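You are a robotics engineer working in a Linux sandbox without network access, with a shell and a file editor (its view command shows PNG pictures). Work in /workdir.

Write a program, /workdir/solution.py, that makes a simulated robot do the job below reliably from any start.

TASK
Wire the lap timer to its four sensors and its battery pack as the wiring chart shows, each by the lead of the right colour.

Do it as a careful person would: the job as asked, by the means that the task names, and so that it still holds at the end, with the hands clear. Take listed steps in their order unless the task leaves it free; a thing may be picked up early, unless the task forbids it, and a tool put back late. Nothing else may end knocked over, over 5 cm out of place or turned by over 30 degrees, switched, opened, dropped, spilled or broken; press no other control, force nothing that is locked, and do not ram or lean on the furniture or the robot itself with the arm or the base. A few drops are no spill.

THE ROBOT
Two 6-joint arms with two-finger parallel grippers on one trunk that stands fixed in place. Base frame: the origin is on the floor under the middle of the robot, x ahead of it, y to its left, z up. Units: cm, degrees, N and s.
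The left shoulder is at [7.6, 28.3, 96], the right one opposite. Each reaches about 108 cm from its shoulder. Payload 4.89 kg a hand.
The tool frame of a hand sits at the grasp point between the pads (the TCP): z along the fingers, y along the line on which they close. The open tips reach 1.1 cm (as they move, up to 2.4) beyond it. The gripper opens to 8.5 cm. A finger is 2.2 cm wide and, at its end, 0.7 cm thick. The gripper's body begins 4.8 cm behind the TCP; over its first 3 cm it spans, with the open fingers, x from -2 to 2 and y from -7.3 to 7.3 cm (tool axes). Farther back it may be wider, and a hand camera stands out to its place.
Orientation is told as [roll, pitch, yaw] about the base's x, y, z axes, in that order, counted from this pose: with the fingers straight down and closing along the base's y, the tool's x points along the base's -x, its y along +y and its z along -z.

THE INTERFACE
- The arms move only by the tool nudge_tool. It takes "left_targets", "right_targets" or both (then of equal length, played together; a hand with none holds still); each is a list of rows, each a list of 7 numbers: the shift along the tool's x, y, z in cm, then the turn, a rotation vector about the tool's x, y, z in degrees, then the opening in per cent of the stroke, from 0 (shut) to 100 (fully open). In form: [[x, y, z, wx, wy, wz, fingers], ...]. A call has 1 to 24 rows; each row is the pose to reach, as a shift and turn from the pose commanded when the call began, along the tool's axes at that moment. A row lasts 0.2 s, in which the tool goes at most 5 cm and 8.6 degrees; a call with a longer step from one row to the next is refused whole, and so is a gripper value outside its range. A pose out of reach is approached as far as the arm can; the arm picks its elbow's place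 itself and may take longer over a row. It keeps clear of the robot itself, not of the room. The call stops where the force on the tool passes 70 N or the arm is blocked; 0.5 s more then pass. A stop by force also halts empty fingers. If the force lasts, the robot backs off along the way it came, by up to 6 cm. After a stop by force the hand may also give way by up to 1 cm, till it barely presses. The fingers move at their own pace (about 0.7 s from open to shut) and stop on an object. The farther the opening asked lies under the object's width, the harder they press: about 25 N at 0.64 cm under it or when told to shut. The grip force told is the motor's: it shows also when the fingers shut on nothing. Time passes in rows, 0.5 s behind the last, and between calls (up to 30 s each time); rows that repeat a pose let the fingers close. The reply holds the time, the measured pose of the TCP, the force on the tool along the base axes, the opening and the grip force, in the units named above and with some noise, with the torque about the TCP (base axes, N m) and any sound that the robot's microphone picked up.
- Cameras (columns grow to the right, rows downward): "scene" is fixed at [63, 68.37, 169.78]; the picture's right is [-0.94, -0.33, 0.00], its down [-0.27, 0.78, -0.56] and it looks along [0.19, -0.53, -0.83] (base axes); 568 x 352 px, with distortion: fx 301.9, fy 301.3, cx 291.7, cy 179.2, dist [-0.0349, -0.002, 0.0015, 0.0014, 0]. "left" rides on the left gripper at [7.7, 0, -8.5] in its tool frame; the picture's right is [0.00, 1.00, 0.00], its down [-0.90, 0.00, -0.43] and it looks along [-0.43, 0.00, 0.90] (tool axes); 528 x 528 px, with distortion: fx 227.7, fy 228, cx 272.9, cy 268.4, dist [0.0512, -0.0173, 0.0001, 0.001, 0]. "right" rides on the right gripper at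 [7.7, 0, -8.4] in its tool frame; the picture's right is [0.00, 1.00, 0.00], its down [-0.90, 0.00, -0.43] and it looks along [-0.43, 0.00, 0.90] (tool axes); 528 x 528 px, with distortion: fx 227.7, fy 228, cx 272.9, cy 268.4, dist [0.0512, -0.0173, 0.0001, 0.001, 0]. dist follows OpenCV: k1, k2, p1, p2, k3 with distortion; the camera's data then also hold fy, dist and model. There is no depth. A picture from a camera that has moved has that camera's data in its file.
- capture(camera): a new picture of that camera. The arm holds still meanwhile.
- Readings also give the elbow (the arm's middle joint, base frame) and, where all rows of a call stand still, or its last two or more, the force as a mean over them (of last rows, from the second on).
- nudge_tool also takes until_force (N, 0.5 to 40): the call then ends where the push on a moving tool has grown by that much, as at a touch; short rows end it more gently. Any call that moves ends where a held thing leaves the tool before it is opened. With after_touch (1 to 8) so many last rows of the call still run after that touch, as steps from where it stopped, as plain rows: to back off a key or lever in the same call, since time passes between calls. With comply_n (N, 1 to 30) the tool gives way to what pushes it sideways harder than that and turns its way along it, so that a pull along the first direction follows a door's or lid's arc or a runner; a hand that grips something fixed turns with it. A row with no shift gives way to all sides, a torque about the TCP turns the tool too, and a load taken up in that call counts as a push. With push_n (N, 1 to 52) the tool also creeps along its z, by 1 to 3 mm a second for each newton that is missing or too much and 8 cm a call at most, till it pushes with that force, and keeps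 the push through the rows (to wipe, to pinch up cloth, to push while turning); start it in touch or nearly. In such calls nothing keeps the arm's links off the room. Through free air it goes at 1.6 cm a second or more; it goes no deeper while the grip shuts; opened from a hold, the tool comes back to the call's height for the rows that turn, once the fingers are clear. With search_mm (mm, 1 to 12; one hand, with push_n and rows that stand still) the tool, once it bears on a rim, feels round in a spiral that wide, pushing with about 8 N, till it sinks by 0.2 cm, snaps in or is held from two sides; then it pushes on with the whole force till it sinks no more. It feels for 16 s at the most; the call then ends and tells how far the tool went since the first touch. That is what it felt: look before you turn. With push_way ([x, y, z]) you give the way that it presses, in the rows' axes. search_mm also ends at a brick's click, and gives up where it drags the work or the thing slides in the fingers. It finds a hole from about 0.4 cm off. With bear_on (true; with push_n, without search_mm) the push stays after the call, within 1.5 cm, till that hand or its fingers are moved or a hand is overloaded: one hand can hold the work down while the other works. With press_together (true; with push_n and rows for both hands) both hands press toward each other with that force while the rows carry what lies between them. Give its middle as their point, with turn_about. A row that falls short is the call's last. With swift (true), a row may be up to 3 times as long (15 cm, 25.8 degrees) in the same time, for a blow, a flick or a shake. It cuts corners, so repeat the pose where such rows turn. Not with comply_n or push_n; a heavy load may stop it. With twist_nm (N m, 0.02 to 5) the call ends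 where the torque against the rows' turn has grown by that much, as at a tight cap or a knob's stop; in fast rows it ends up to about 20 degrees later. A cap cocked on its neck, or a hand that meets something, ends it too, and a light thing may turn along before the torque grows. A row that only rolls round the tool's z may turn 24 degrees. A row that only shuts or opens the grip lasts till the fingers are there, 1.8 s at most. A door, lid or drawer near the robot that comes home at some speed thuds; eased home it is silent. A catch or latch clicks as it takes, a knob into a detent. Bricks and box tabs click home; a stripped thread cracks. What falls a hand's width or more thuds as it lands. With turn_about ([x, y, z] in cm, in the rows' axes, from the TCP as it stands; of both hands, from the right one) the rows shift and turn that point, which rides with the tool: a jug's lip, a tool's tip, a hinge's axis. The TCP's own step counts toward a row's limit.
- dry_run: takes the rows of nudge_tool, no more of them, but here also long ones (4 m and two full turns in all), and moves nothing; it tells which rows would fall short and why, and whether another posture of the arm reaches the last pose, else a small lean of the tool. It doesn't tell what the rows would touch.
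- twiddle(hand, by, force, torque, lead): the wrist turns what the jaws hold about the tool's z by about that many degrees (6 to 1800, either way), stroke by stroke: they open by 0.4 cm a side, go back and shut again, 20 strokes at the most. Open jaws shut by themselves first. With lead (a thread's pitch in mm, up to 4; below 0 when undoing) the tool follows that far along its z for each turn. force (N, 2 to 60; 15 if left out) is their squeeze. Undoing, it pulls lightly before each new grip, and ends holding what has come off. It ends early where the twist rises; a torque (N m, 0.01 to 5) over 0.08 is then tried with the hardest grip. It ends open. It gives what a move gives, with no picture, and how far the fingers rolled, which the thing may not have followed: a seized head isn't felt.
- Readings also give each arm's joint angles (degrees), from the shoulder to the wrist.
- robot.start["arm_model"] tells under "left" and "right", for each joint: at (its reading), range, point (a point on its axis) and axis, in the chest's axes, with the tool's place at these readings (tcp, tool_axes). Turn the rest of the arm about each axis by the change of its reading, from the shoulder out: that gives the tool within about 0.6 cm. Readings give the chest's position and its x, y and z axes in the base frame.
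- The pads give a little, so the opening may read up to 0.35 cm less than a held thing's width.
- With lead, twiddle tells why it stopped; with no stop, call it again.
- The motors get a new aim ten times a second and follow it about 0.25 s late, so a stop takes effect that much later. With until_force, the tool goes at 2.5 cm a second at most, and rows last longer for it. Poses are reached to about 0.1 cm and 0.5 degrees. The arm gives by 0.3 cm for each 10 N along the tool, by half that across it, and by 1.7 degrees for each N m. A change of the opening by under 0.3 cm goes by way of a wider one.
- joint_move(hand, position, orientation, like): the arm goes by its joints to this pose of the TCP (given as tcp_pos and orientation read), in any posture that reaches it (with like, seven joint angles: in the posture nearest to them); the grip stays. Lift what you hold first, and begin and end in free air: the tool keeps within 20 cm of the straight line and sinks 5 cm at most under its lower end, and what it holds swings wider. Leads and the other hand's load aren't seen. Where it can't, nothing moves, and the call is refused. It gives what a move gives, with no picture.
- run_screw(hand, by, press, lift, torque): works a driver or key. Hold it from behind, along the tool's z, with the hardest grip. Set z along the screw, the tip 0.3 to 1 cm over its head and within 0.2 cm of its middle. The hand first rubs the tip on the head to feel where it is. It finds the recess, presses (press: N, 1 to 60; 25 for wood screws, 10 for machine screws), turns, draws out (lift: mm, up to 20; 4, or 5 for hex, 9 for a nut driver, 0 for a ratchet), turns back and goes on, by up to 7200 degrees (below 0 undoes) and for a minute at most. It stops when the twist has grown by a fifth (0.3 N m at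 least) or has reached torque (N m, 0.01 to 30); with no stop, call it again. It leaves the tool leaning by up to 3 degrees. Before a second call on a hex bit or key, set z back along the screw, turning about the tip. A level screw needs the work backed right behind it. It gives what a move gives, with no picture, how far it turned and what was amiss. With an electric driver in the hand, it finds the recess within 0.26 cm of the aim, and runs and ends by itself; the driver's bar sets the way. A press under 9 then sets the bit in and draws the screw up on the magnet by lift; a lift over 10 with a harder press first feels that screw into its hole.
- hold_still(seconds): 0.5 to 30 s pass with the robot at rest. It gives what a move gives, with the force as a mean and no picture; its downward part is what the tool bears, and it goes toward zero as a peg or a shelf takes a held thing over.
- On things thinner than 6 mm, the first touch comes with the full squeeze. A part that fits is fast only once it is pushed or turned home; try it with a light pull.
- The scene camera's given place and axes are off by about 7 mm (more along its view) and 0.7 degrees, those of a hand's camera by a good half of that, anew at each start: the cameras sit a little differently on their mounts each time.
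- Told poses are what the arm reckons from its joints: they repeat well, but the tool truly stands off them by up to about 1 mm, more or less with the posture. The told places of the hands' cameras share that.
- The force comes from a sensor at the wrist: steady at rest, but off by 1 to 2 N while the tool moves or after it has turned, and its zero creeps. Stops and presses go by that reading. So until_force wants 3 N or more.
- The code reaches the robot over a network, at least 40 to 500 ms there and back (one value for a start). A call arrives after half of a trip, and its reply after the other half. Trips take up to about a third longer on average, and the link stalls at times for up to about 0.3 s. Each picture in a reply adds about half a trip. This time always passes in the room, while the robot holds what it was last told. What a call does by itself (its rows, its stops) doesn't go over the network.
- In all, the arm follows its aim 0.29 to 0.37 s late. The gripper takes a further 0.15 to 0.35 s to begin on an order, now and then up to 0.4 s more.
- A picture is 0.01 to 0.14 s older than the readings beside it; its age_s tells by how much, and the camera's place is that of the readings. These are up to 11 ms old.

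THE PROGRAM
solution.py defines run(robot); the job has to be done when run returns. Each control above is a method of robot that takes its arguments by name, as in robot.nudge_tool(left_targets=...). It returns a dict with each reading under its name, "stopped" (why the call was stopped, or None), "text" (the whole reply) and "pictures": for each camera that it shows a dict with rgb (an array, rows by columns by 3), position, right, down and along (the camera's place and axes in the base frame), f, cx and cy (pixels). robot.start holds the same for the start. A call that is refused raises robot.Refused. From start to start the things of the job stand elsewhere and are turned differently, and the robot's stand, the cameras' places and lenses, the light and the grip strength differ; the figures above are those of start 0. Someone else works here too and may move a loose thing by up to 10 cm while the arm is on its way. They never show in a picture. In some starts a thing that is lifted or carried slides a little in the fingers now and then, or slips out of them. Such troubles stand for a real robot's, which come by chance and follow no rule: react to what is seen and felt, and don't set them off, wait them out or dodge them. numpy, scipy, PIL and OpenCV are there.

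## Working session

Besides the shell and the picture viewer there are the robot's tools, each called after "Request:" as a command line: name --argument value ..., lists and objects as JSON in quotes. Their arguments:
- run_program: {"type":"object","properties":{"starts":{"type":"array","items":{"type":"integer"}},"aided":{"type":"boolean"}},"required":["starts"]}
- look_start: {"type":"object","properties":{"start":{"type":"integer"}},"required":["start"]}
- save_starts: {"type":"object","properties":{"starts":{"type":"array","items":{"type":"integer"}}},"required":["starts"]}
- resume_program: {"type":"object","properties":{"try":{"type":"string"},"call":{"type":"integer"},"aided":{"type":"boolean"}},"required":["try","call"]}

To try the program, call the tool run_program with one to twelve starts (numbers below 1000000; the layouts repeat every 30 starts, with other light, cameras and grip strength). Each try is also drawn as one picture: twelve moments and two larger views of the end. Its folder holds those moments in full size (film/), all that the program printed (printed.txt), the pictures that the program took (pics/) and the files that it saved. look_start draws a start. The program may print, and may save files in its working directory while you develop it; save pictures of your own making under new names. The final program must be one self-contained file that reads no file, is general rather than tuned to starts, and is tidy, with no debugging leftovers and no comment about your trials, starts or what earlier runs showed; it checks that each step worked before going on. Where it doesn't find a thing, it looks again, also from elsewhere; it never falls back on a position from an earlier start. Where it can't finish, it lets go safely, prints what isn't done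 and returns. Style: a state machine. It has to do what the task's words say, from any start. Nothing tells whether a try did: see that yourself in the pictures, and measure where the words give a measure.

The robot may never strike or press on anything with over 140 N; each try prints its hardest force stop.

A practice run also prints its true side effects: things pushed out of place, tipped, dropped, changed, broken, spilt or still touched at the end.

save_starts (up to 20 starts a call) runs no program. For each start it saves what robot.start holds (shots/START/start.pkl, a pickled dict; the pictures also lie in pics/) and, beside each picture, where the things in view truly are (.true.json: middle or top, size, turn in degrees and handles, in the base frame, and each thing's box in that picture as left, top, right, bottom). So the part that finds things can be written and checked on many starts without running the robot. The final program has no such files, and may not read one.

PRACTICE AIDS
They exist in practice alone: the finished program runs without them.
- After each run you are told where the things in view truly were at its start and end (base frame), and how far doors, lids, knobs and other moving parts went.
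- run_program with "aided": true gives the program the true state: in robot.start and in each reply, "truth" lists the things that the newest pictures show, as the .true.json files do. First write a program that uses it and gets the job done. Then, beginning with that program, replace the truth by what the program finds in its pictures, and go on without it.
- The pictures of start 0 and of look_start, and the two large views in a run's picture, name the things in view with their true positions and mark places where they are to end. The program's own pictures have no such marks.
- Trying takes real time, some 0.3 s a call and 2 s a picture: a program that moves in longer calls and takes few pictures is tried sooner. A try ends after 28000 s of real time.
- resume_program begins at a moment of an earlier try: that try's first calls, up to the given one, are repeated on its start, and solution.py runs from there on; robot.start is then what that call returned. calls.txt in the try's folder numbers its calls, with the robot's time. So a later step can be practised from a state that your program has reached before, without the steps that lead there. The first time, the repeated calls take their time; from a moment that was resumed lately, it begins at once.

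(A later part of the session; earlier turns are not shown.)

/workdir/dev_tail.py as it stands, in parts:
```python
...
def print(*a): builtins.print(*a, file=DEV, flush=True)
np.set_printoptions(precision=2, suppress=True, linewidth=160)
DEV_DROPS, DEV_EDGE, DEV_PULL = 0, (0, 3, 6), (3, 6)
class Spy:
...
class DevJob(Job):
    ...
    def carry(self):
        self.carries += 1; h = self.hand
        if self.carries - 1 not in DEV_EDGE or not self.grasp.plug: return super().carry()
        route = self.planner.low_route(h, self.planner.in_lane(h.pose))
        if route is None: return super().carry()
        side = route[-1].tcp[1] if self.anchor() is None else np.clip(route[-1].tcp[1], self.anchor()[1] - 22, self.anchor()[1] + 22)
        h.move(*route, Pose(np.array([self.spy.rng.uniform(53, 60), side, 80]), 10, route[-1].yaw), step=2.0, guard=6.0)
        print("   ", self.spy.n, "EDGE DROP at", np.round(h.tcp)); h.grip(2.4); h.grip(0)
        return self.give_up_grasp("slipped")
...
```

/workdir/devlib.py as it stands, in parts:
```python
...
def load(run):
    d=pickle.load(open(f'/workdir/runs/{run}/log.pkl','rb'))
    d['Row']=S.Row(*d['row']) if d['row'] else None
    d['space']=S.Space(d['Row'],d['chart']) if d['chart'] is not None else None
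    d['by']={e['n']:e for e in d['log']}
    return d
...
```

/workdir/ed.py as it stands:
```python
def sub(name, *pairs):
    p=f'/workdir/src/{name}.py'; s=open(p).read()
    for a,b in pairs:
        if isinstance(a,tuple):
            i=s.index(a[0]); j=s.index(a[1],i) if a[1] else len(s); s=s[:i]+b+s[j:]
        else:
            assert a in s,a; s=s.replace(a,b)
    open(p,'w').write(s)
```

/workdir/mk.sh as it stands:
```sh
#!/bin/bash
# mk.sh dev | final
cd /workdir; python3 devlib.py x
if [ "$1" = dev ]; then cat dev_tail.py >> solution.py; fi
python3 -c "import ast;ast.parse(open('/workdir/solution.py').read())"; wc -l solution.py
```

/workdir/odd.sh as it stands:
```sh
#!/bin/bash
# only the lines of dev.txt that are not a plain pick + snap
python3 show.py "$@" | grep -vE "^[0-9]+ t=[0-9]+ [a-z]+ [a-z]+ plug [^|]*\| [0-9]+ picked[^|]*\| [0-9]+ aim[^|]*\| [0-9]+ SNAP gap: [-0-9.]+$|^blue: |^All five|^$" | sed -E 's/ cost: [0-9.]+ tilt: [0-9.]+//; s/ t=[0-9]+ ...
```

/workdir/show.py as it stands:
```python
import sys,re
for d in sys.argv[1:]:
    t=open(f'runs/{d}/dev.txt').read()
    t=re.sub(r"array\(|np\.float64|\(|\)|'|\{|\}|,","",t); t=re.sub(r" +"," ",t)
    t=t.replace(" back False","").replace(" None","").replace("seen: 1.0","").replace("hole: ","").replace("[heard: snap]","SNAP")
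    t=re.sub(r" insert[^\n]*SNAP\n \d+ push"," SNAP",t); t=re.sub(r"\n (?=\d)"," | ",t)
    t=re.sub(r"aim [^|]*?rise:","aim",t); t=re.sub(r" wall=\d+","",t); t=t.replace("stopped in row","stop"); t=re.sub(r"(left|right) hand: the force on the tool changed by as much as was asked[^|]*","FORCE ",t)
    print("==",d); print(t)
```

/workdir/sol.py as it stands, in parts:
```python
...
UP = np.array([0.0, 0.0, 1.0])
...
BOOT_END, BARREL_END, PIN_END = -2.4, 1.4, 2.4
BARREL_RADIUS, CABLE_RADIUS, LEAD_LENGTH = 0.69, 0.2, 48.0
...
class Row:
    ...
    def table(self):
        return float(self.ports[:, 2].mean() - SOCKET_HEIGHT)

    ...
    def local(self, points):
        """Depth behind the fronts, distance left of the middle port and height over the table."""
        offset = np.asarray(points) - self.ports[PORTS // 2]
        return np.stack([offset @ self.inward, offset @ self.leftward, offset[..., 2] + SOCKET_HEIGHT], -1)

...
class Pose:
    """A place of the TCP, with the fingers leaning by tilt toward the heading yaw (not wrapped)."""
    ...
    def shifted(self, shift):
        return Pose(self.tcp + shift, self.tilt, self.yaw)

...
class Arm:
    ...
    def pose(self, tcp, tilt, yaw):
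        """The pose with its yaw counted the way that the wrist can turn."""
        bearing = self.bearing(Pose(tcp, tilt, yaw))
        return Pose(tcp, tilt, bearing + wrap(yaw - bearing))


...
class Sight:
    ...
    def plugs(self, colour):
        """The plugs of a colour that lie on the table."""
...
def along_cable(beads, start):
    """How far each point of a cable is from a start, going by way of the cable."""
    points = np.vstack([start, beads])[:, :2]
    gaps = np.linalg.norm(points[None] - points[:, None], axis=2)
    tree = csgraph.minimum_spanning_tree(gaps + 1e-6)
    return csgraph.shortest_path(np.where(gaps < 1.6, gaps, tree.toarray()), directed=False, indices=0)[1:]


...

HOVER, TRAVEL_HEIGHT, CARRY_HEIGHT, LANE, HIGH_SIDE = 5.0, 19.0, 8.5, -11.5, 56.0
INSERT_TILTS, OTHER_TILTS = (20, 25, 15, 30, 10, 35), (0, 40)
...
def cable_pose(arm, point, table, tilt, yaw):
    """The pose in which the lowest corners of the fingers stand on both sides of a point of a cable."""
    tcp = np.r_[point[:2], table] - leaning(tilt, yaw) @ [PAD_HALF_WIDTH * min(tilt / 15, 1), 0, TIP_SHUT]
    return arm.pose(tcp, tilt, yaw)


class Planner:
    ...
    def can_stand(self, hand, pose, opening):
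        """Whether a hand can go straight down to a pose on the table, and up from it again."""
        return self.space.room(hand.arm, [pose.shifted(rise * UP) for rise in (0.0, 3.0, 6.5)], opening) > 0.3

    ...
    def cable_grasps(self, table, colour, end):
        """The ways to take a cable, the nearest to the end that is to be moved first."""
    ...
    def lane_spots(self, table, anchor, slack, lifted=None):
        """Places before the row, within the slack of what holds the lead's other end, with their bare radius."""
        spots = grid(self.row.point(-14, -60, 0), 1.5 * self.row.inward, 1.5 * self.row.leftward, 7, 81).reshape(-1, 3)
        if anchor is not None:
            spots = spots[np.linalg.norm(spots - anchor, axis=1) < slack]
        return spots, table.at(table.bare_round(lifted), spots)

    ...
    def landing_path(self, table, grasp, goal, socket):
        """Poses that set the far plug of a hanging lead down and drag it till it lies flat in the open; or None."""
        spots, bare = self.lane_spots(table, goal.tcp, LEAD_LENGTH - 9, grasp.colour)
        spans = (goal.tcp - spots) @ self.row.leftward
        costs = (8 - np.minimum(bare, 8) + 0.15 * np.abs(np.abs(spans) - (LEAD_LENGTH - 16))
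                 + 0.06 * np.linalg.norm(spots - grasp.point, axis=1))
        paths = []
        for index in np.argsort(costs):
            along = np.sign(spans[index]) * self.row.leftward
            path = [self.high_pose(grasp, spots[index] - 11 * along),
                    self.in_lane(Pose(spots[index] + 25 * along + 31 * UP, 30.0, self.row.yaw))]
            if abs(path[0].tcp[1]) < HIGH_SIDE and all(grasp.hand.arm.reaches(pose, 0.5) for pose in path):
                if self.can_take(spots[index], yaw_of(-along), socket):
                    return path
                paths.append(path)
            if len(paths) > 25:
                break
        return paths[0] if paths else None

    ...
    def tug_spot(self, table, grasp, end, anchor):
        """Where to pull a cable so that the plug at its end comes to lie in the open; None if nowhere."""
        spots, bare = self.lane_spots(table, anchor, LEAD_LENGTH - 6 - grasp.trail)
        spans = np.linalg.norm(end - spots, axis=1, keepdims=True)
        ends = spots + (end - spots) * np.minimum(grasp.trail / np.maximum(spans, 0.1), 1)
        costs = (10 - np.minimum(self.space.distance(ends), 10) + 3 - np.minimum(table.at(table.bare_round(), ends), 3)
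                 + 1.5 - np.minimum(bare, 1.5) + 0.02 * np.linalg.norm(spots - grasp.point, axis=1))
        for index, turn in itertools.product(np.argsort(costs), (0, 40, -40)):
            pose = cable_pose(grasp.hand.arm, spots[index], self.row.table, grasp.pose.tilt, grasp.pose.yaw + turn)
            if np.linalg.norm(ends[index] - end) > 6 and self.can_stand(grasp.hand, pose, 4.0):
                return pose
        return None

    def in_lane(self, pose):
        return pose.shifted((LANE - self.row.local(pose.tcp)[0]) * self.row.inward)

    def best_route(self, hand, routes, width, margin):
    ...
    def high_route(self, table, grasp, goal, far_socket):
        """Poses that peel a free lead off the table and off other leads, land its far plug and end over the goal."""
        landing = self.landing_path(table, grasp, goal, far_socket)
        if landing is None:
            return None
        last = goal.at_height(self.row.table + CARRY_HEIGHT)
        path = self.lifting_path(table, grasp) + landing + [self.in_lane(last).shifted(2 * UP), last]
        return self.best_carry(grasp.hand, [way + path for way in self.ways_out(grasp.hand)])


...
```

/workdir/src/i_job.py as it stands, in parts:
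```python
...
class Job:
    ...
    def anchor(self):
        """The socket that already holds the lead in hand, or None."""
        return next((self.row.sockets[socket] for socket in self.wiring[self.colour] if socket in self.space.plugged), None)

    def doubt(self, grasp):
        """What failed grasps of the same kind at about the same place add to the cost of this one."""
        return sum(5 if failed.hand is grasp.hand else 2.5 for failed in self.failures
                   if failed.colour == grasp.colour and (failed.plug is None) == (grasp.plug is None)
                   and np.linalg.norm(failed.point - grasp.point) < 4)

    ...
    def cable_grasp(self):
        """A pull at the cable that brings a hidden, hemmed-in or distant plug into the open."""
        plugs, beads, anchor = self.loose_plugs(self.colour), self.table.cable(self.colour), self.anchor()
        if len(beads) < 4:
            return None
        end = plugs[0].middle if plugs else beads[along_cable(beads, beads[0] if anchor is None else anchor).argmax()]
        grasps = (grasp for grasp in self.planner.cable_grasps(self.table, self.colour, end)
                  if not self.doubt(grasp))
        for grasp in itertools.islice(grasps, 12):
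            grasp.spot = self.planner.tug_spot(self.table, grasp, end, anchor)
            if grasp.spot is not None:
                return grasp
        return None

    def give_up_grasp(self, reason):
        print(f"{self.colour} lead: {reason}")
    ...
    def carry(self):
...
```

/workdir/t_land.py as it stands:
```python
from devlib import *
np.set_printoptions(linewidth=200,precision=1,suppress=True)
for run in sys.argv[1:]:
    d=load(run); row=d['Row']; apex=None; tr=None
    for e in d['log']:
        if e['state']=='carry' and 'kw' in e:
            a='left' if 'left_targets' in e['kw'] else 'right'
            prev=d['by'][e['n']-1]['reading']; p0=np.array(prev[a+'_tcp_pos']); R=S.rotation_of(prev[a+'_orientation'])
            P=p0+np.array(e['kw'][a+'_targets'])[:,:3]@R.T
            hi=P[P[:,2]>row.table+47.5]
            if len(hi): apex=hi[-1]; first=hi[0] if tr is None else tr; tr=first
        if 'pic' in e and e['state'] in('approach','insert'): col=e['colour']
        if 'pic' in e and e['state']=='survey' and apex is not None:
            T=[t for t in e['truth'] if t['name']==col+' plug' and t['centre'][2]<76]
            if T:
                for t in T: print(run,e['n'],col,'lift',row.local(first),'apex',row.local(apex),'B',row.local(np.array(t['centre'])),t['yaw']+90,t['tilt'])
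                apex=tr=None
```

View /workdir/tmp/a.png

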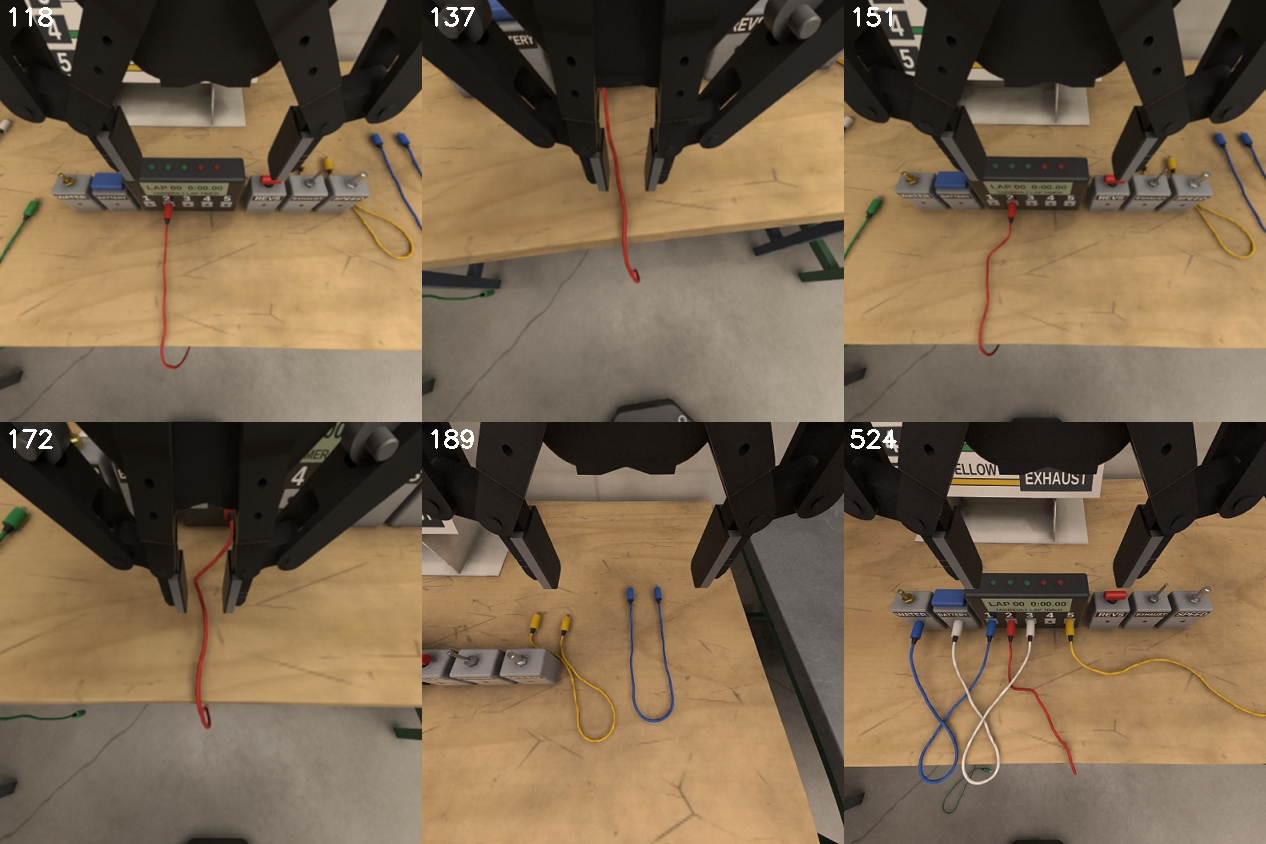

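```bash
cd /workdir && python3 - <<'E'
from ed import sub
sub('h_plan',
("HOVER, TRAVEL_HEIGHT, CARRY_HEIGHT, LANE, HIGH_SIDE = 5.0, 19.0, 8.5, -11.5, 56.0","HOVER, TRAVEL_HEIGHT, CARRY_HEIGHT, HIGH_SIDE = 5.0, 19.0, 8.5, 56.0\nLANE, INNER_LANE = -11.5, -7.0"),
('''        spans = (goal.tcp - spots) @ self.row.leftward
        costs = (8 - np.minimum(bare, 8) + 0.15 * np.abs(np.abs(spans) - (LEAD_LENGTH - 16))
                 + 0.06 * np.linalg.norm(spots - grasp.point, axis=1))
''','''        spans = (goal.tcp - spots) @ self.row.leftward
        costs = (8 - np.minimum(bare, 8) + 0.15 * np.abs(np.abs(spans) - (LEAD_LENGTH - 16))
                 + 0.06 * np.linalg.norm(spots - grasp.point, axis=1) + np.maximum(-9.5 - self.row.local(spots)[:, 0], 0))
'''),
("self.in_lane(Pose(spots[index] + 25 * along + 31 * UP, 30.0, self.row.yaw))]","self.in_lane(Pose(spots[index] + 25 * along + 31 * UP, 30.0, self.row.yaw), INNER_LANE)]"),
('''    def in_lane(self, pose):
        return pose.shifted((LANE - self.row.local(pose.tcp)[0]) * self.row.inward)
''','''    def in_lane(self, pose, depth=LANE):
        return pose.shifted((depth - self.row.local(pose.tcp)[0]) * self.row.inward)
'''),
("landing + [self.in_lane(last).shifted(2 * UP), last]","landing + [self.in_lane(last, INNER_LANE).shifted(2 * UP), last]"),
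(('''        for index, turn in itertools.product(np.argsort(costs), (0, 40, -40)):''','''    def in_lane('''),
'''        return self.cable_spot(grasp, [spots[index] for index in np.argsort(costs) if np.linalg.norm(ends[index] - end) > 6])

    def draw_in_spot(self, table, grasp, anchor, slack):
        """Where to pull a cable so that as much as can be of its unseen rest is drawn onto the open table."""
        boot = anchor + (BOOT_END - BARREL_END) * self.row.inward
        spots, bare = self.lane_spots(table, boot, slack + BOOT_END - BARREL_END - 2, grasp.colour)
        gains = np.linalg.norm(spots - boot, axis=1) + self.row.local(spots)[:, 0] + 3 * np.minimum(bare, 1.5)
        return self.cable_spot(grasp, spots[np.argsort(0.2 * np.linalg.norm(spots - grasp.point, axis=1) - gains)])

    def cable_spot(self, grasp, spots):
        """The pose at the first of the spots where the hand can lay a cable down, or None."""
        poses = (cable_pose(grasp.hand.arm, spot, self.row.table, grasp.pose.tilt, grasp.pose.yaw + turn)
                 for spot, turn in itertools.product(spots, (0, 40, -40)))
        return next((pose for pose in poses if self.can_stand(grasp.hand, pose, 4.0)), None)

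'''))
sub('i_job',
(('''        end = plugs[0].middle if plugs else beads''','''            if grasp.spot is not None:
                return grasp
        return None

    def give_up'''),
'''        lengths = along_cable(beads, beads[0] if anchor is None else anchor)
        end = plugs[0].middle if plugs else beads[lengths.argmax()]
        runs_out_of_sight = anchor is not None and not plugs and lengths.max() < LEAD_LENGTH - 5
        grasps = (grasp for grasp in self.planner.cable_grasps(self.table, self.colour, end) if not self.doubt(grasp))
        for grasp in itertools.islice(grasps, 12):
            if runs_out_of_sight:
                grasp.spot = self.planner.draw_in_spot(self.table, grasp, anchor, lengths.max() - grasp.trail)
            else:
                grasp.spot = self.planner.tug_spot(self.table, grasp, end, anchor)
'''))
s=open('dev_tail.py').read()
s=s.replace("DEV_DROPS, DEV_EDGE, DEV_PULL = 0, (0, 3, 6), (3, 6)","DEV_DROPS, DEV_EDGE, DEV_PULL = 0, (1, 4), ()")
s=s.replace('''        self.carries += 1; h = self.hand
        if self.carries - 1 not in DEV_EDGE or not self.grasp.plug: return super().carry()
''','''        h = self.hand
        if not self.grasp.plug or self.anchor() is None: return super().carry()
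        self.carries += 1
        if self.carries not in DEV_EDGE: return super().carry()
''')
open('dev_tail.py','w').write(s)
E
./mk.sh dev; grep -n "def cable_grasp" -A22 src/i_job.py; python3 t_plan.py 2>&1 | tail -70 | cut -c1-150 | head -12
```

```text
1658 solution.py
206:    def cable_grasp(self):
207-        """A pull at the cable that brings a hidden, hemmed-in or distant plug into the open."""
208-        plugs, beads, anchor = self.loose_plugs(self.colour), self.table.cable(self.colour), self.anchor()
209-        if len(beads) < 4:
210-            return None
211-        lengths = along_cable(beads, beads[0] if anchor is None else anchor)
212-        end = plugs[0].middle if plugs else beads[lengths.argmax()]
213-        runs_out_of_sight = anchor is not None and not plugs and lengths.max() < LEAD_LENGTH - 5
214-        grasps = (grasp for grasp in self.planner.cable_grasps(self.table, self.colour, end) if not self.doubt(grasp))
215-        for grasp in itertools.islice(grasps, 12):
216-            if runs_out_of_sight:
217-                grasp.spot = self.planner.draw_in_spot(self.table, grasp, anchor, lengths.max() - grasp.trail)
218-            else:
219-                grasp.spot = self.planner.tug_spot(self.table, grasp, end, anchor)
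220-            if grasp.spot is not None:
221-                return grasp
222-        return None
223-
224-    def give_up_grasp(self, reason):
225-        print(f"{self.colour} lead: {reason}")
226-        self.failures.append(self.grasp)
227-        lifted = self.hand.opening == 0 and self.hand.width > 0.1 and self.hand.tcp[2] > self.grasp.pose.tcp[2] + 1.2
228-        return State.SET_ASIDE if lifted else State.LET_GO
1 r:l P t20 c0.5 s1 [-5,36,53] [-3,45,53] [-7,9,31]
   g:l P t35 c0.8 s3 [-5,34,53] [-6,35,53] [-7,-1,31]
   b:r P t20 c0.0 s0 [-5,-40,53] [-8,-37,53] [-7,-1,31]
   y:r P t30 c0.5 s8 [-5,-43,53] [-8,-50,53] [-7,-14,31]
   w:l P t30 c0.5 s6 [-5,50,53] [-3,59,53] [-7,23,31]
2 r:l P t10 c6.3 sNone [-10,30,53] [-12,9,53] [-7,45,31]
   g:l C4 t30 c7.0 sNone low
   b:r P t20 c0.0 s0 [-5,-50,53] [-7,-36,53] [-7,0,31]
   y:r P t20 c0.0 s8 [-5,-37,53] [-3,-48,53] [-7,-12,31]
   w:l P t20 c0.0 s6 [-5,52,53] [-3,56,53] [-7,20,31]
5 r:l P t30 c0.5 s1 [-5,38,53] [-6,46,53] [-7,10,31]
   g:l P t20 c0.0 s3 [-5,30,53] [-6,40,53] [-7,3,31]
```

Request:
run_program --starts '[25,26,28,29]' --aided true

```text
start 25: the program ran to its end; ended at 1183 s after 433 calls; force stops 0; side effects: none; picture: runs/021_start25/film.png
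truly, at the start (base frame, cm): blue lead middle [89.3, -40.3, 74.3]; blue plug middle [103.1, -42.1, 74.7], turned -109.0 degrees; blue plug middle [101.2, -47.6, 74.7], turned -109.0 degrees; red lead middle [79.2, 37.5, 74.3]; red plug middle [92.8, 40.8, 74.7], turned -88.0 degrees; red plug middle [93.0, 35.0, 74.7], turned -88.0 degrees; white lead middle [96.9, 54.1, 74.3]; white plug middle [110.9, 53.8, 74.7], turned -103.0 degrees; white plug middle [109.6, 48.1, 74.7], turned -103.0 degrees; green lead middle [96.6, 33.3, 74.5]; green plug middle [106.4, 42.8, 74.7], turned -56.0 degrees; green plug middle [109.7, 38.0, 74.7], turned -56.0 degrees; yellow lead middle [79.5, -36.1, 74.4]; yellow plug middle [93.5, -33.8, 74.7], turned -92.0 degrees; yellow plug middle [92.9, -39.7, 74.7], turned -95.0 degrees
truly, at the end (base frame, cm): blue lead middle [70.8, 16.2, 75.7]; blue plug middle [80.6, 23.0, 77.6], turned -90.0 degrees; blue plug middle [80.5, 10.8, 77.5], turned -90.0 degrees; red lead middle [63.0, 7.8, 66.5]; red plug middle [80.6, 7.4, 77.6], turned -90.0 degrees; red plug middle [59.4, 7.6, 44.3], turned 168.0 degrees; white lead middle [68.2, 10.8, 76.1]; white plug middle [80.6, 4.0, 77.6], turned -90.0 degrees; white plug middle [80.6, 16.5, 77.6], turned -90.0 degrees; green lead middle [64.1, 6.7, 67.6]; green plug middle [80.5, 0.7, 77.6], turned -92.0 degrees; green plug middle [60.8, 7.2, 45.4], turned 161.0 degrees; yellow lead middle [68.6, -10.2, 75.7]; yellow plug middle [80.6, -16.0, 77.6], turned -90.0 degrees; yellow plug middle [80.6, -2.8, 77.6], turned -90.0 degrees
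{'red': 14, 'green': 15, 'blue': 2, 'yellow': 2, 'white': 2} 8

start 26: the program ran to its end; ended at 1601 s after 616 calls; force stops 0; side effects: none; picture: runs/021_start26/film.png
truly, at the start (base frame, cm): blue lead middle [92.0, -49.3, 74.3]; blue plug middle [102.4, -39.9, 74.7], turned -60.0 degrees; blue plug middle [105.3, -45.0, 74.7], turned -60.0 degrees; red lead middle [82.9, 31.5, 74.3]; red plug middle [96.6, 28.6, 74.7], turned -113.0 degrees; red plug middle [94.2, 23.3, 74.7], turned -113.0 degrees; white lead middle [94.6, 50.2, 74.3]; white plug middle [108.6, 50.4, 74.7], turned -101.0 degrees; white plug middle [107.5, 44.7, 74.7], turned -101.0 degrees; green lead middle [89.5, 35.6, 74.4]; green plug middle [100.5, 44.3, 74.7], turned -64.0 degrees; green plug middle [103.1, 39.2, 74.7], turned -64.0 degrees; yellow lead middle [81.1, -27.5, 74.3]; yellow plug middle [95.3, -25.1, 74.7], turned -118.0 degrees; yellow plug middle [92.6, -30.2, 74.7], turned -118.0 degrees
truly, at the end (base frame, cm): blue lead middle [68.3, 15.1, 76.0]; blue plug middle [80.6, 10.8, 77.6], turned -89.0 degrees; blue plug middle [80.6, 23.0, 77.6], turned -89.0 degrees; red lead middle [64.3, 14.0, 67.7]; red plug middle [80.6, 7.4, 77.6], turned -90.0 degrees; white lead middle [64.0, 17.7, 66.9]; white plug middle [80.6, 16.5, 77.7], turned -89.0 degrees; green lead middle [70.3, -10.7, 75.5]; green plug middle [80.6, -22.5, 77.6], turned -90.0 degrees; green plug middle [80.6, 0.6, 77.6], turned -89.0 degrees; yellow lead middle [68.7, -10.0, 76.1]; yellow plug middle [80.6, -2.8, 77.6], turned 90.0 degrees; yellow plug middle [80.6, -16.0, 77.6], turned -90.0 degrees
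{'red': 14, 'green': 2, 'blue': 2, 'yellow': 3, 'white': 14} 8

start 28: the program ran to its end; ended at 2330 s after 949 calls; force stops 0; side effects: none; picture: runs/021_start28/film.png
truly, at the start (base frame, cm): blue lead middle [96.7, -42.0, 74.3]; blue plug middle [109.7, -36.2, 74.7], turned -84.0 degrees; blue plug middle [110.3, -41.9, 74.7], turned -84.0 degrees; red lead middle [74.3, 28.7, 74.3]; red plug middle [88.3, 28.6, 74.7], turned -102.0 degrees; red plug middle [87.1, 23.0, 74.7], turned -102.0 degrees; white lead middle [78.4, 38.1, 74.3]; white plug middle [91.8, 42.1, 74.7], turned -85.0 degrees; white plug middle [92.3, 36.3, 74.7], turned -85.0 degrees; green lead middle [88.5, 46.9, 74.4]; green plug middle [102.0, 43.2, 74.7], turned -124.0 degrees; green plug middle [98.8, 38.4, 74.7], turned -124.0 degrees; yellow lead middle [77.6, -35.7, 74.3]; yellow plug middle [91.2, -32.6, 74.7], turned -89.0 degrees; yellow plug middle [91.3, -38.4, 74.7], turned -89.0 degrees
truly, at the end (base frame, cm): blue lead middle [70.4, 14.4, 76.8]; blue plug middle [80.6, 18.0, 77.6], turned -89.0 degrees; blue plug middle [80.6, 5.8, 77.6], turned -91.0 degrees; red lead middle [63.8, 1.6, 66.4]; red plug middle [80.5, 2.3, 77.5], turned -88.0 degrees; red plug middle [61.1, 1.0, 44.2], turned -172.0 degrees; white lead middle [71.0, -1.2, 76.1]; white plug middle [80.6, -1.0, 77.6], turned -89.0 degrees; white plug middle [80.6, 11.5, 77.6], turned -90.0 degrees; green lead middle [71.1, -12.8, 76.5]; green plug middle [80.6, -4.4, 77.6], turned -89.0 degrees; green plug middle [80.6, -27.5, 77.6], turned 90.0 degrees; yellow lead middle [64.2, -26.9, 68.0]; yellow plug middle [60.9, -28.1, 46.2], turned 8.0 degrees; yellow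 plug middle [80.6, -21.0, 77.6], turned -89.0 degrees
{'red': 15, 'green': 2, 'blue': 8, 'yellow': 14, 'white': 2} 8

start 29: the program ran to its end; ended at 1934 s after 672 calls; force stops 0; side effects: none; picture: runs/021_start29/film.png
truly, at the start (base frame, cm): blue lead middle [86.4, -46.1, 74.3]; blue plug middle [100.0, -42.9, 74.7], turned -89.0 degrees; red lead middle [87.1, 28.7, 74.3]; red plug middle [100.9, 26.1, 74.7], turned -113.0 degrees; red plug middle [98.6, 20.7, 74.7], turned -113.0 degrees; white lead middle [90.5, 47.2, 74.3]; white plug middle [104.3, 49.8, 74.7], turned -92.0 degrees; white plug middle [104.1, 44.0, 74.7], turned -92.0 degrees; green lead middle [76.2, 26.8, 74.3]; green plug middle [88.4, 33.8, 74.7], turned -70.0 degrees; green plug middle [90.1, 28.2, 74.7], turned -71.0 degrees; yellow lead middle [82.4, -33.2, 74.3]; yellow plug middle [93.5, -24.5, 74.7], turned -95.0 degrees; yellow plug middle [93.0, -30.3, 74.7], turned -95.0 degrees
truly, at the end (base frame, cm): blue lead middle [68.9, 10.9, 75.4]; blue plug middle [80.6, 5.8, 77.5], turned -89.0 degrees; blue plug middle [80.6, 18.0, 77.6], turned -90.0 degrees; red lead middle [73.3, -4.0, 76.6]; red plug middle [80.6, 2.4, 77.6], turned -89.0 degrees; red plug middle [80.6, -14.5, 77.5], turned -90.0 degrees; white lead middle [63.6, 13.1, 66.7]; white plug middle [60.6, 14.2, 44.3], turned 4.0 degrees; white plug middle [80.6, 11.5, 77.5], turned -89.0 degrees; green lead middle [64.7, -7.4, 69.7]; green plug middle [61.1, -9.2, 48.1], turned 10.0 degrees; green plug middle [80.6, -4.4, 77.6], turned -90.0 degrees; yellow lead middle [70.1, -13.3, 75.5]; yellow plug middle [80.6, -21.0, 77.6], turned -90.0 degrees; yellow plug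 middle [80.6, -7.8, 77.6], turned 90.0 degrees
{'red': 2, 'green': 16, 'blue': 2, 'yellow': 3, 'white': 14} 8
```

```bash
cd /workdir; ./odd.sh 021_start29 021_start28 | sed -E 's/ picked w: ([0-9.]+) dz:/ w\1 dz/; s/\[heard: /[/g; s/\| [0-9]+ aim[^|]*//; s/ cost [0-9.]+//' | grep -vE "slipped$|^[0-9]+ [a-z]+$" | cut -c1-130 | head -50; python3 - <<'E'
from devlib import *
d=load('021_start29'); last=None
for e in d['log']:
    for t in e.get('truth') or []:
        if t['name']=='green plug' and t['centre'][2]<74 and (last is None or abs(t['centre'][2]-last)>1): last=t['centre'][2]; print(e['n'],t['centre'],end='; ')
E
python3 t_land.py 021_start{25,26,28,29} | sed -E 's/.*apex \[ *([-0-9.]+).*B \[ *([-0-9.]+) +([-0-9.]+) +([-0-9.]+).*/\1>\2,\4/' | tr '\n' ' '
```

```text
== 021_start29
56 green right plug [69.52 24.05] tilt 20 yaw 68 9 | 64 w1.29 dz 0.05 | 65 EDGE DROP at [55. 18. 80.]
87 green right cable 10 [71.6 -4.85] tilt 0 yaw 3 [75.54 -5.54] 43 | 94 w0.3 dz 0.1 | 95 carry stop 3 FORCE | 96 set_aside stop 2 
151 green left cable 6 [67.47 2.78] tilt 0 yaw -44 [75.54 4.96] -44 | 158 w0.3 dz 0.11
281 white left plug [73.7 43.18] tilt 20 yaw 70 2 | 288 w1.41 dz 0.07 | 289 EDGE DROP at [59. 33. 80.]
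309 white left cable 1 [62.54 12.84] tilt 0 yaw -11 [77.03 24.46] -11 | 317 w0.37 dz 0.11 | 318 carry stop 13 FORCE | 354 picked w
423 green right cable 6 [67.79 -1.66] tilt 0 yaw 15 [74.04 1.96] 15 | 430 w0.37 dz 0.08
455 green right cable 1 [62.34 -0.94] tilt 0 yaw 15 [ 74.04 -19.04] 15 | 462 w0.33 dz 0.06
504 white left cable 2 [61.04 16.96] tilt 0 yaw -90 [77.03 28.96] -90
white lead: it is not where it was seen
580 white left cable 2 [61.03 43.96] tilt 0 yaw -90 [68.03 40.96] -90
white lead: it is not where it was seen
601 white | 618 press_home stop 6 FORCE | 624 press_home stop 6 FORCE | 630 press_home stop 5 FORCE | 636 press_home stop 8 FORCE 
== 021_start28
56 red left plug [67.7 27.03] tilt 20 yaw 83 7 | 63 w1.32 dz -0.07 | 64 EDGE DROP at [56. 24. 80.]
86 red left cable 6 [67.62 2.41] tilt 0 yaw -15 [75.35 9.55] 25 | 94 w0.24 dz -0.09 | 95 carry stop 4 FORCE | 96 set_aside stop 3 
147 red left cable 3 [64.15 10.17] tilt 0 yaw -39 [75.34 15.55] -39 | 155 w0.24 dz -0.05
210 green left plug [102.15 43.14] tilt 20 yaw -35 3 | 217 w1.4 dz -0.08 | 226 push gap: -0.16 | 229 aim 0.0 pitch: 1.41 | 231 SNA
284 yellow right plug [ 70.79 -45.25] tilt 20 yaw -75 4 | 291 w1.4 dz 0.02 | 292 EDGE DROP at [ 54. -43. 80.]
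311 yellow right cable 3 [ 63.94 -23.35] tilt 0 yaw 19 [ 76.96 -32.44] 59 | 318 w0.2 dz 0.02
341 yellow right cable 1 [ 62.26 -31.63] tilt 0 yaw 29 [ 76.98 -36.94] 29 | 348 w0.28 dz 0.01
370 yellow right cable 1 [ 62.26 -31.63] tilt 0 yaw 25 [ 76.98 -36.94] 25 | 377 w0.28 dz 0.03
411 blue right plug [ 70.41 -36.1 ] tilt 20 yaw -70 5 | 418 w1.28 dz 0.06 | 427 push gap: -1.28
blue lead: its plug did not go into the socket
441 blue right plug [ 76.41 -17.5 ] tilt 20 yaw -15 5
blue lead: it is not where it was seen
450 blue left plug [ 76.57 -17.54] tilt 20 yaw -17 5
blue lead: it is not where it was seen
460 blue right cable 9 [ 69.06 -19.46] tilt 0 yaw -71 [67.82 23.03] -71 | 469 w0.28 dz 0.49
blue lead: there is no room to carry it
476 blue right cable 6 [ 75.06 -11.25] tilt 0 yaw 66 [67.82 23.03] 66
blue lead: the fingers shut to 0.00 cm | 485 w0.0 dz 0.03
492 blue right plug [ 76.27 -15.95] tilt 20 yaw -55 5 | 499 w1.28 dz 0.06 | 508 push gap: -1.7
blue lead: its plug did not go into the socket
556 red left cable 1 [62.88 0.56] tilt 0 yaw 1 [75.34 15.55] 1 | 564 w0.24 dz -0.06 | 565 carry stop 3 FORCE | 566 set_aside stop 
650 yellow right cable 3 [ 63.77 -31.17] tilt 0 yaw 31 [ 76.97 -35.44] 31 | 657 w0.2 dz 0.03
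679 yellow right cable 3 [ 63.46 -30.79] tilt 0 yaw 27 [ 76.97 -35.44] 27 | 686 w0.2 dz 0.03
708 yellow right cable 3 [ 64.01 -30.13] tilt 0 yaw 25 [ 76.97 -35.44] 25 | 715 w0.2 dz -0.0
737 yellow right cable 3 [ 63.46 -30.29] tilt 0 yaw 24 [ 76.97 -35.44] 24 | 744 w0.24 dz 0.02
784 yellow right cable 3 [ 63.76 -30.33] tilt 0 yaw 23 [ 76.97 -35.44] 23 | 791 w0.2 dz 0.02
813 yellow right cable 2 [ 62.76 -30.98] tilt 0 yaw 28 [ 76.98 -36.94] 28 | 820 w0.24 dz 0.02
842 yellow right cable 3 [ 63.76 -30.58] tilt 0 yaw 20 [ 76.97 -35.44] 20 | 849 w0.2 dz 0.01 | 850 carry stop 5 FORCE | 851 set_as
71 [59.1, -5.3, 43.8]; 134 [59.5, 4.9, 46.8]; 439 [59.8, -1.2, 48.8]; -4.>-5.8,0.7 -7.4>-11.7,0.7 -7.3>-10.8,0.7 -6.2>-13.4,0.7 -3.8>-8.5,0.7 -6.2>-11.,0.6 -7.6>-11.7,0.6 -6.3>-10.1,0.8 -4.>-7.4,0.6 -10.3>-6.9,1.6 -10.3>-10.,0.7 -4.>-8.,0.7 -6.3>-14.3,0.5 -7.4>-10.9,0.4 -6.4>-13.1,0.5 -4.>-11.4,0.5 -7.5>-11.8,0.7 -7.3>-12.6,0.6 -7.6>-11.4,0.7 -4.>-11.4,0.7 -4.>-8.2,0.7 -7.3>-12.,0.7 
```

```bash
cd /workdir && ls && wc -l src/*.py && cat mk.sh && cat dev_tail.py
```

```text
base.py
camlib.py
dev_tail.py
devlib.py
ed.py
exp_head.py
mk.sh
mont.py
odd.sh
pics
runs
shots
show.py
sol.py
solution.py
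src
start0
survey.py
synth.py
t_calls.py
t_ch14.py
t_chart.py
t_col.py
t_dbg.py
t_det.py
t_held.py
t_held2.py
t_held3.py
t_land.py
t_map.py
t_moved.py
t_plan.py
t_plugs.py
t_row.py
t_x.py
tmp
  118 src/a_head.py
   36 src/b_calib.py
   29 src/b_hand.py
  126 src/c_row.py
  113 src/d_chart.py
  123 src/e_space.py
  217 src/f_leads.py
   40 src/f_zheld.py
   79 src/g_arms.py
  232 src/h_plan.py
  446 src/i_job.py
 1559 total
#!/bin/bash
# mk.sh dev | final
cd /workdir; python3 devlib.py x
if [ "$1" = dev ]; then cat dev_tail.py >> solution.py; fi
python3 -c "import ast;ast.parse(open('/workdir/solution.py').read())"; wc -l solution.py


# ================= development logging (not part of the final program)
import pickle, time, traceback, builtins
DEV = open('dev.txt', 'w')
def print(*a): builtins.print(*a, file=DEV, flush=True)
np.set_printoptions(precision=2, suppress=True, linewidth=160)
DEV_DROPS, DEV_EDGE, DEV_PULL = 0, (1, 4), ()
class Spy:
    def __init__(self, robot):
        self.robot, self.start, self.log, self.n, self.time, self.truth = robot, robot.start, [], 0, 0.0, robot.start.get("truth")
        self.Refused = robot.Refused; self.state = ""
        self.rng = np.random.default_rng(int(np.asarray(robot.start["pictures"]["scene"]["rgb"], int).sum())); self.drops = DEV_DROPS
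    def nudge_tool(self, **kw):
        key = next(k for k in kw if k.endswith("_targets")); hits = np.nonzero(self.rng.random(len(kw[key])) < 0.008)[0]
        if self.state == "carry" and self.drops and len(hits):
            self.drops -= 1
            r = self.call(**{**kw, key: kw[key][:hits[0] + 1]}); print("   ", self.n, "DROP at", np.round(r[key[:-8] + "_tcp_pos"]))
            self.call(**{key: [[0, 0, 0, 0, 0, 0, 28]] * 2})
            return {**self.call(**{key: [[0, 0, 0, 0, 0, 0, 0]] * 2}), "stopped": "dropped"}
        return self.call(**kw)
    def call(self, **kw):
        self.n += 1
        r = self.robot.nudge_tool(**kw); self.time = r["time"]; self.last = r
        heard = [l for l in r["text"].splitlines() if "heard" in l]
        self.log.append(dict(n=self.n, state=self.state, kw=kw, reading={k: v for k, v in r.items() if k not in ("pictures", "truth")}))
        if heard or (r["stopped"] and self.state not in ("pick", "insert", "lay_down")): print("   ", self.n, self.state, (r["stopped"] or "")[:90], heard)
        return r
    def capture(self, camera):
        self.n += 1
        r = self.robot.capture(camera=camera); self.truth = r.get("truth")
        self.log.append(dict(n=self.n, state=self.state, arm=camera, pic=r["pictures"][camera], truth=self.truth,
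                             reading={k: v for k, v in self.last.items() if k not in ("pictures", "truth")}))
        return r
class DevJob(Job):
    def note(self, *words, **values):
        print("   ", self.spy.n, *words, {k: np.round(np.asarray(v, float), 2).tolist() for k, v in values.items()})
    carries = snaps = 0
    def carry(self):
        h = self.hand
        if not self.grasp.plug or self.anchor() is None: return super().carry()
        self.carries += 1
        if self.carries not in DEV_EDGE: return super().carry()
        route = self.planner.low_route(h, self.planner.in_lane(h.pose))
        if route is None: return super().carry()
        side = route[-1].tcp[1] if self.anchor() is None else np.clip(route[-1].tcp[1], self.anchor()[1] - 22, self.anchor()[1] + 22)
        h.move(*route, Pose(np.array([self.spy.rng.uniform(53, 60), side, 80]), 10, route[-1].yaw), step=2.0, guard=6.0)
        print("   ", self.spy.n, "EDGE DROP at", np.round(h.tcp)); h.grip(2.4); h.grip(0)
        return self.give_up_grasp("slipped")
    def push_in(self, hole):
        ok = super().push_in(hole); self.snaps += ok
        if ok and self.snaps in DEV_PULL:
            self.hand.move(self.hand.pose.shifted(-(0.65 if self.snaps == DEV_PULL[0] else 2.0) * self.row.inward), step=0.2); self.hand.snagged = True
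            print("   ", self.spy.n, "PULLED")
        return ok
    def run(self):
        state, t0 = State.CALIBRATE, time.time()
        while state is not State.DONE:
            name = self.spy.state = state.name.lower(); k = len(self.spy.log)
            state = getattr(self, name)()
            g = self.grasp
            for e in self.spy.log[k:]:
                if "pic" in e: e.update(colour=self.colour, held=self.held and (self.held.middle, self.held.tilt), socket=g and g.socket, plugged=dict(self.space.plugged) if self.space else {}, tilt=g and g.pose.tilt)
            if name == "read_chart": print(self.wiring, self.row.ports[2], self.space and self.space.chart, [len(h.mounts) for h in self.hands])
            if name == "choose" and state is not State.INSPECT:
                print(self.spy.n, f"t={self.spy.time:.0f} wall={time.time() - t0:.0f}", self.colour, g and (g.hand.name, "plug" if g.plug else f"cable {g.trail:.0f}", g.point[:2], f"tilt {g.pose.tilt} yaw {g.pose.yaw:.0f} back {g.backward} cost {g.cost:.1f}", g.socket, g.spot and (g.spot.tcp[:2], round(g.spot.yaw))))
                self.maps.append((self.spy.n, self.table.labels.astype(np.int8), [(p.colour, p.middle, p.yaw, p.score) for p in self.table.plugs]))
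            if name == "pick": self.note("picked", w=self.hand.width, dz=self.hand.tcp[2] - g.pose.tcp[2], cost=g.cost, tilt=g.pose.tilt)
            if DEV_STOP(self, name): break
        builtins.print(self.tries, self.space and len(self.space.plugged))
        print("end", self.spy.n, f"t={self.spy.time:.0f} wall={time.time() - t0:.0f}", self.tries)
def DEV_STOP(job, name): return False
def run(robot):
    spy = Spy(robot); job = DevJob(spy); job.spy = spy; job.maps = []
    try: job.run()
    except Exception: builtins.print('CRASH'); print(traceback.format_exc())
    finally:
        r = job.row
        pickle.dump(dict(log=spy.log, maps=job.maps, row=r and (r.ports, r.boxes, r.yaw), chart=job.space and job.space.chart, mounts={h.name: h.mounts for h in job.hands}), open("log.pkl", "wb"))
```

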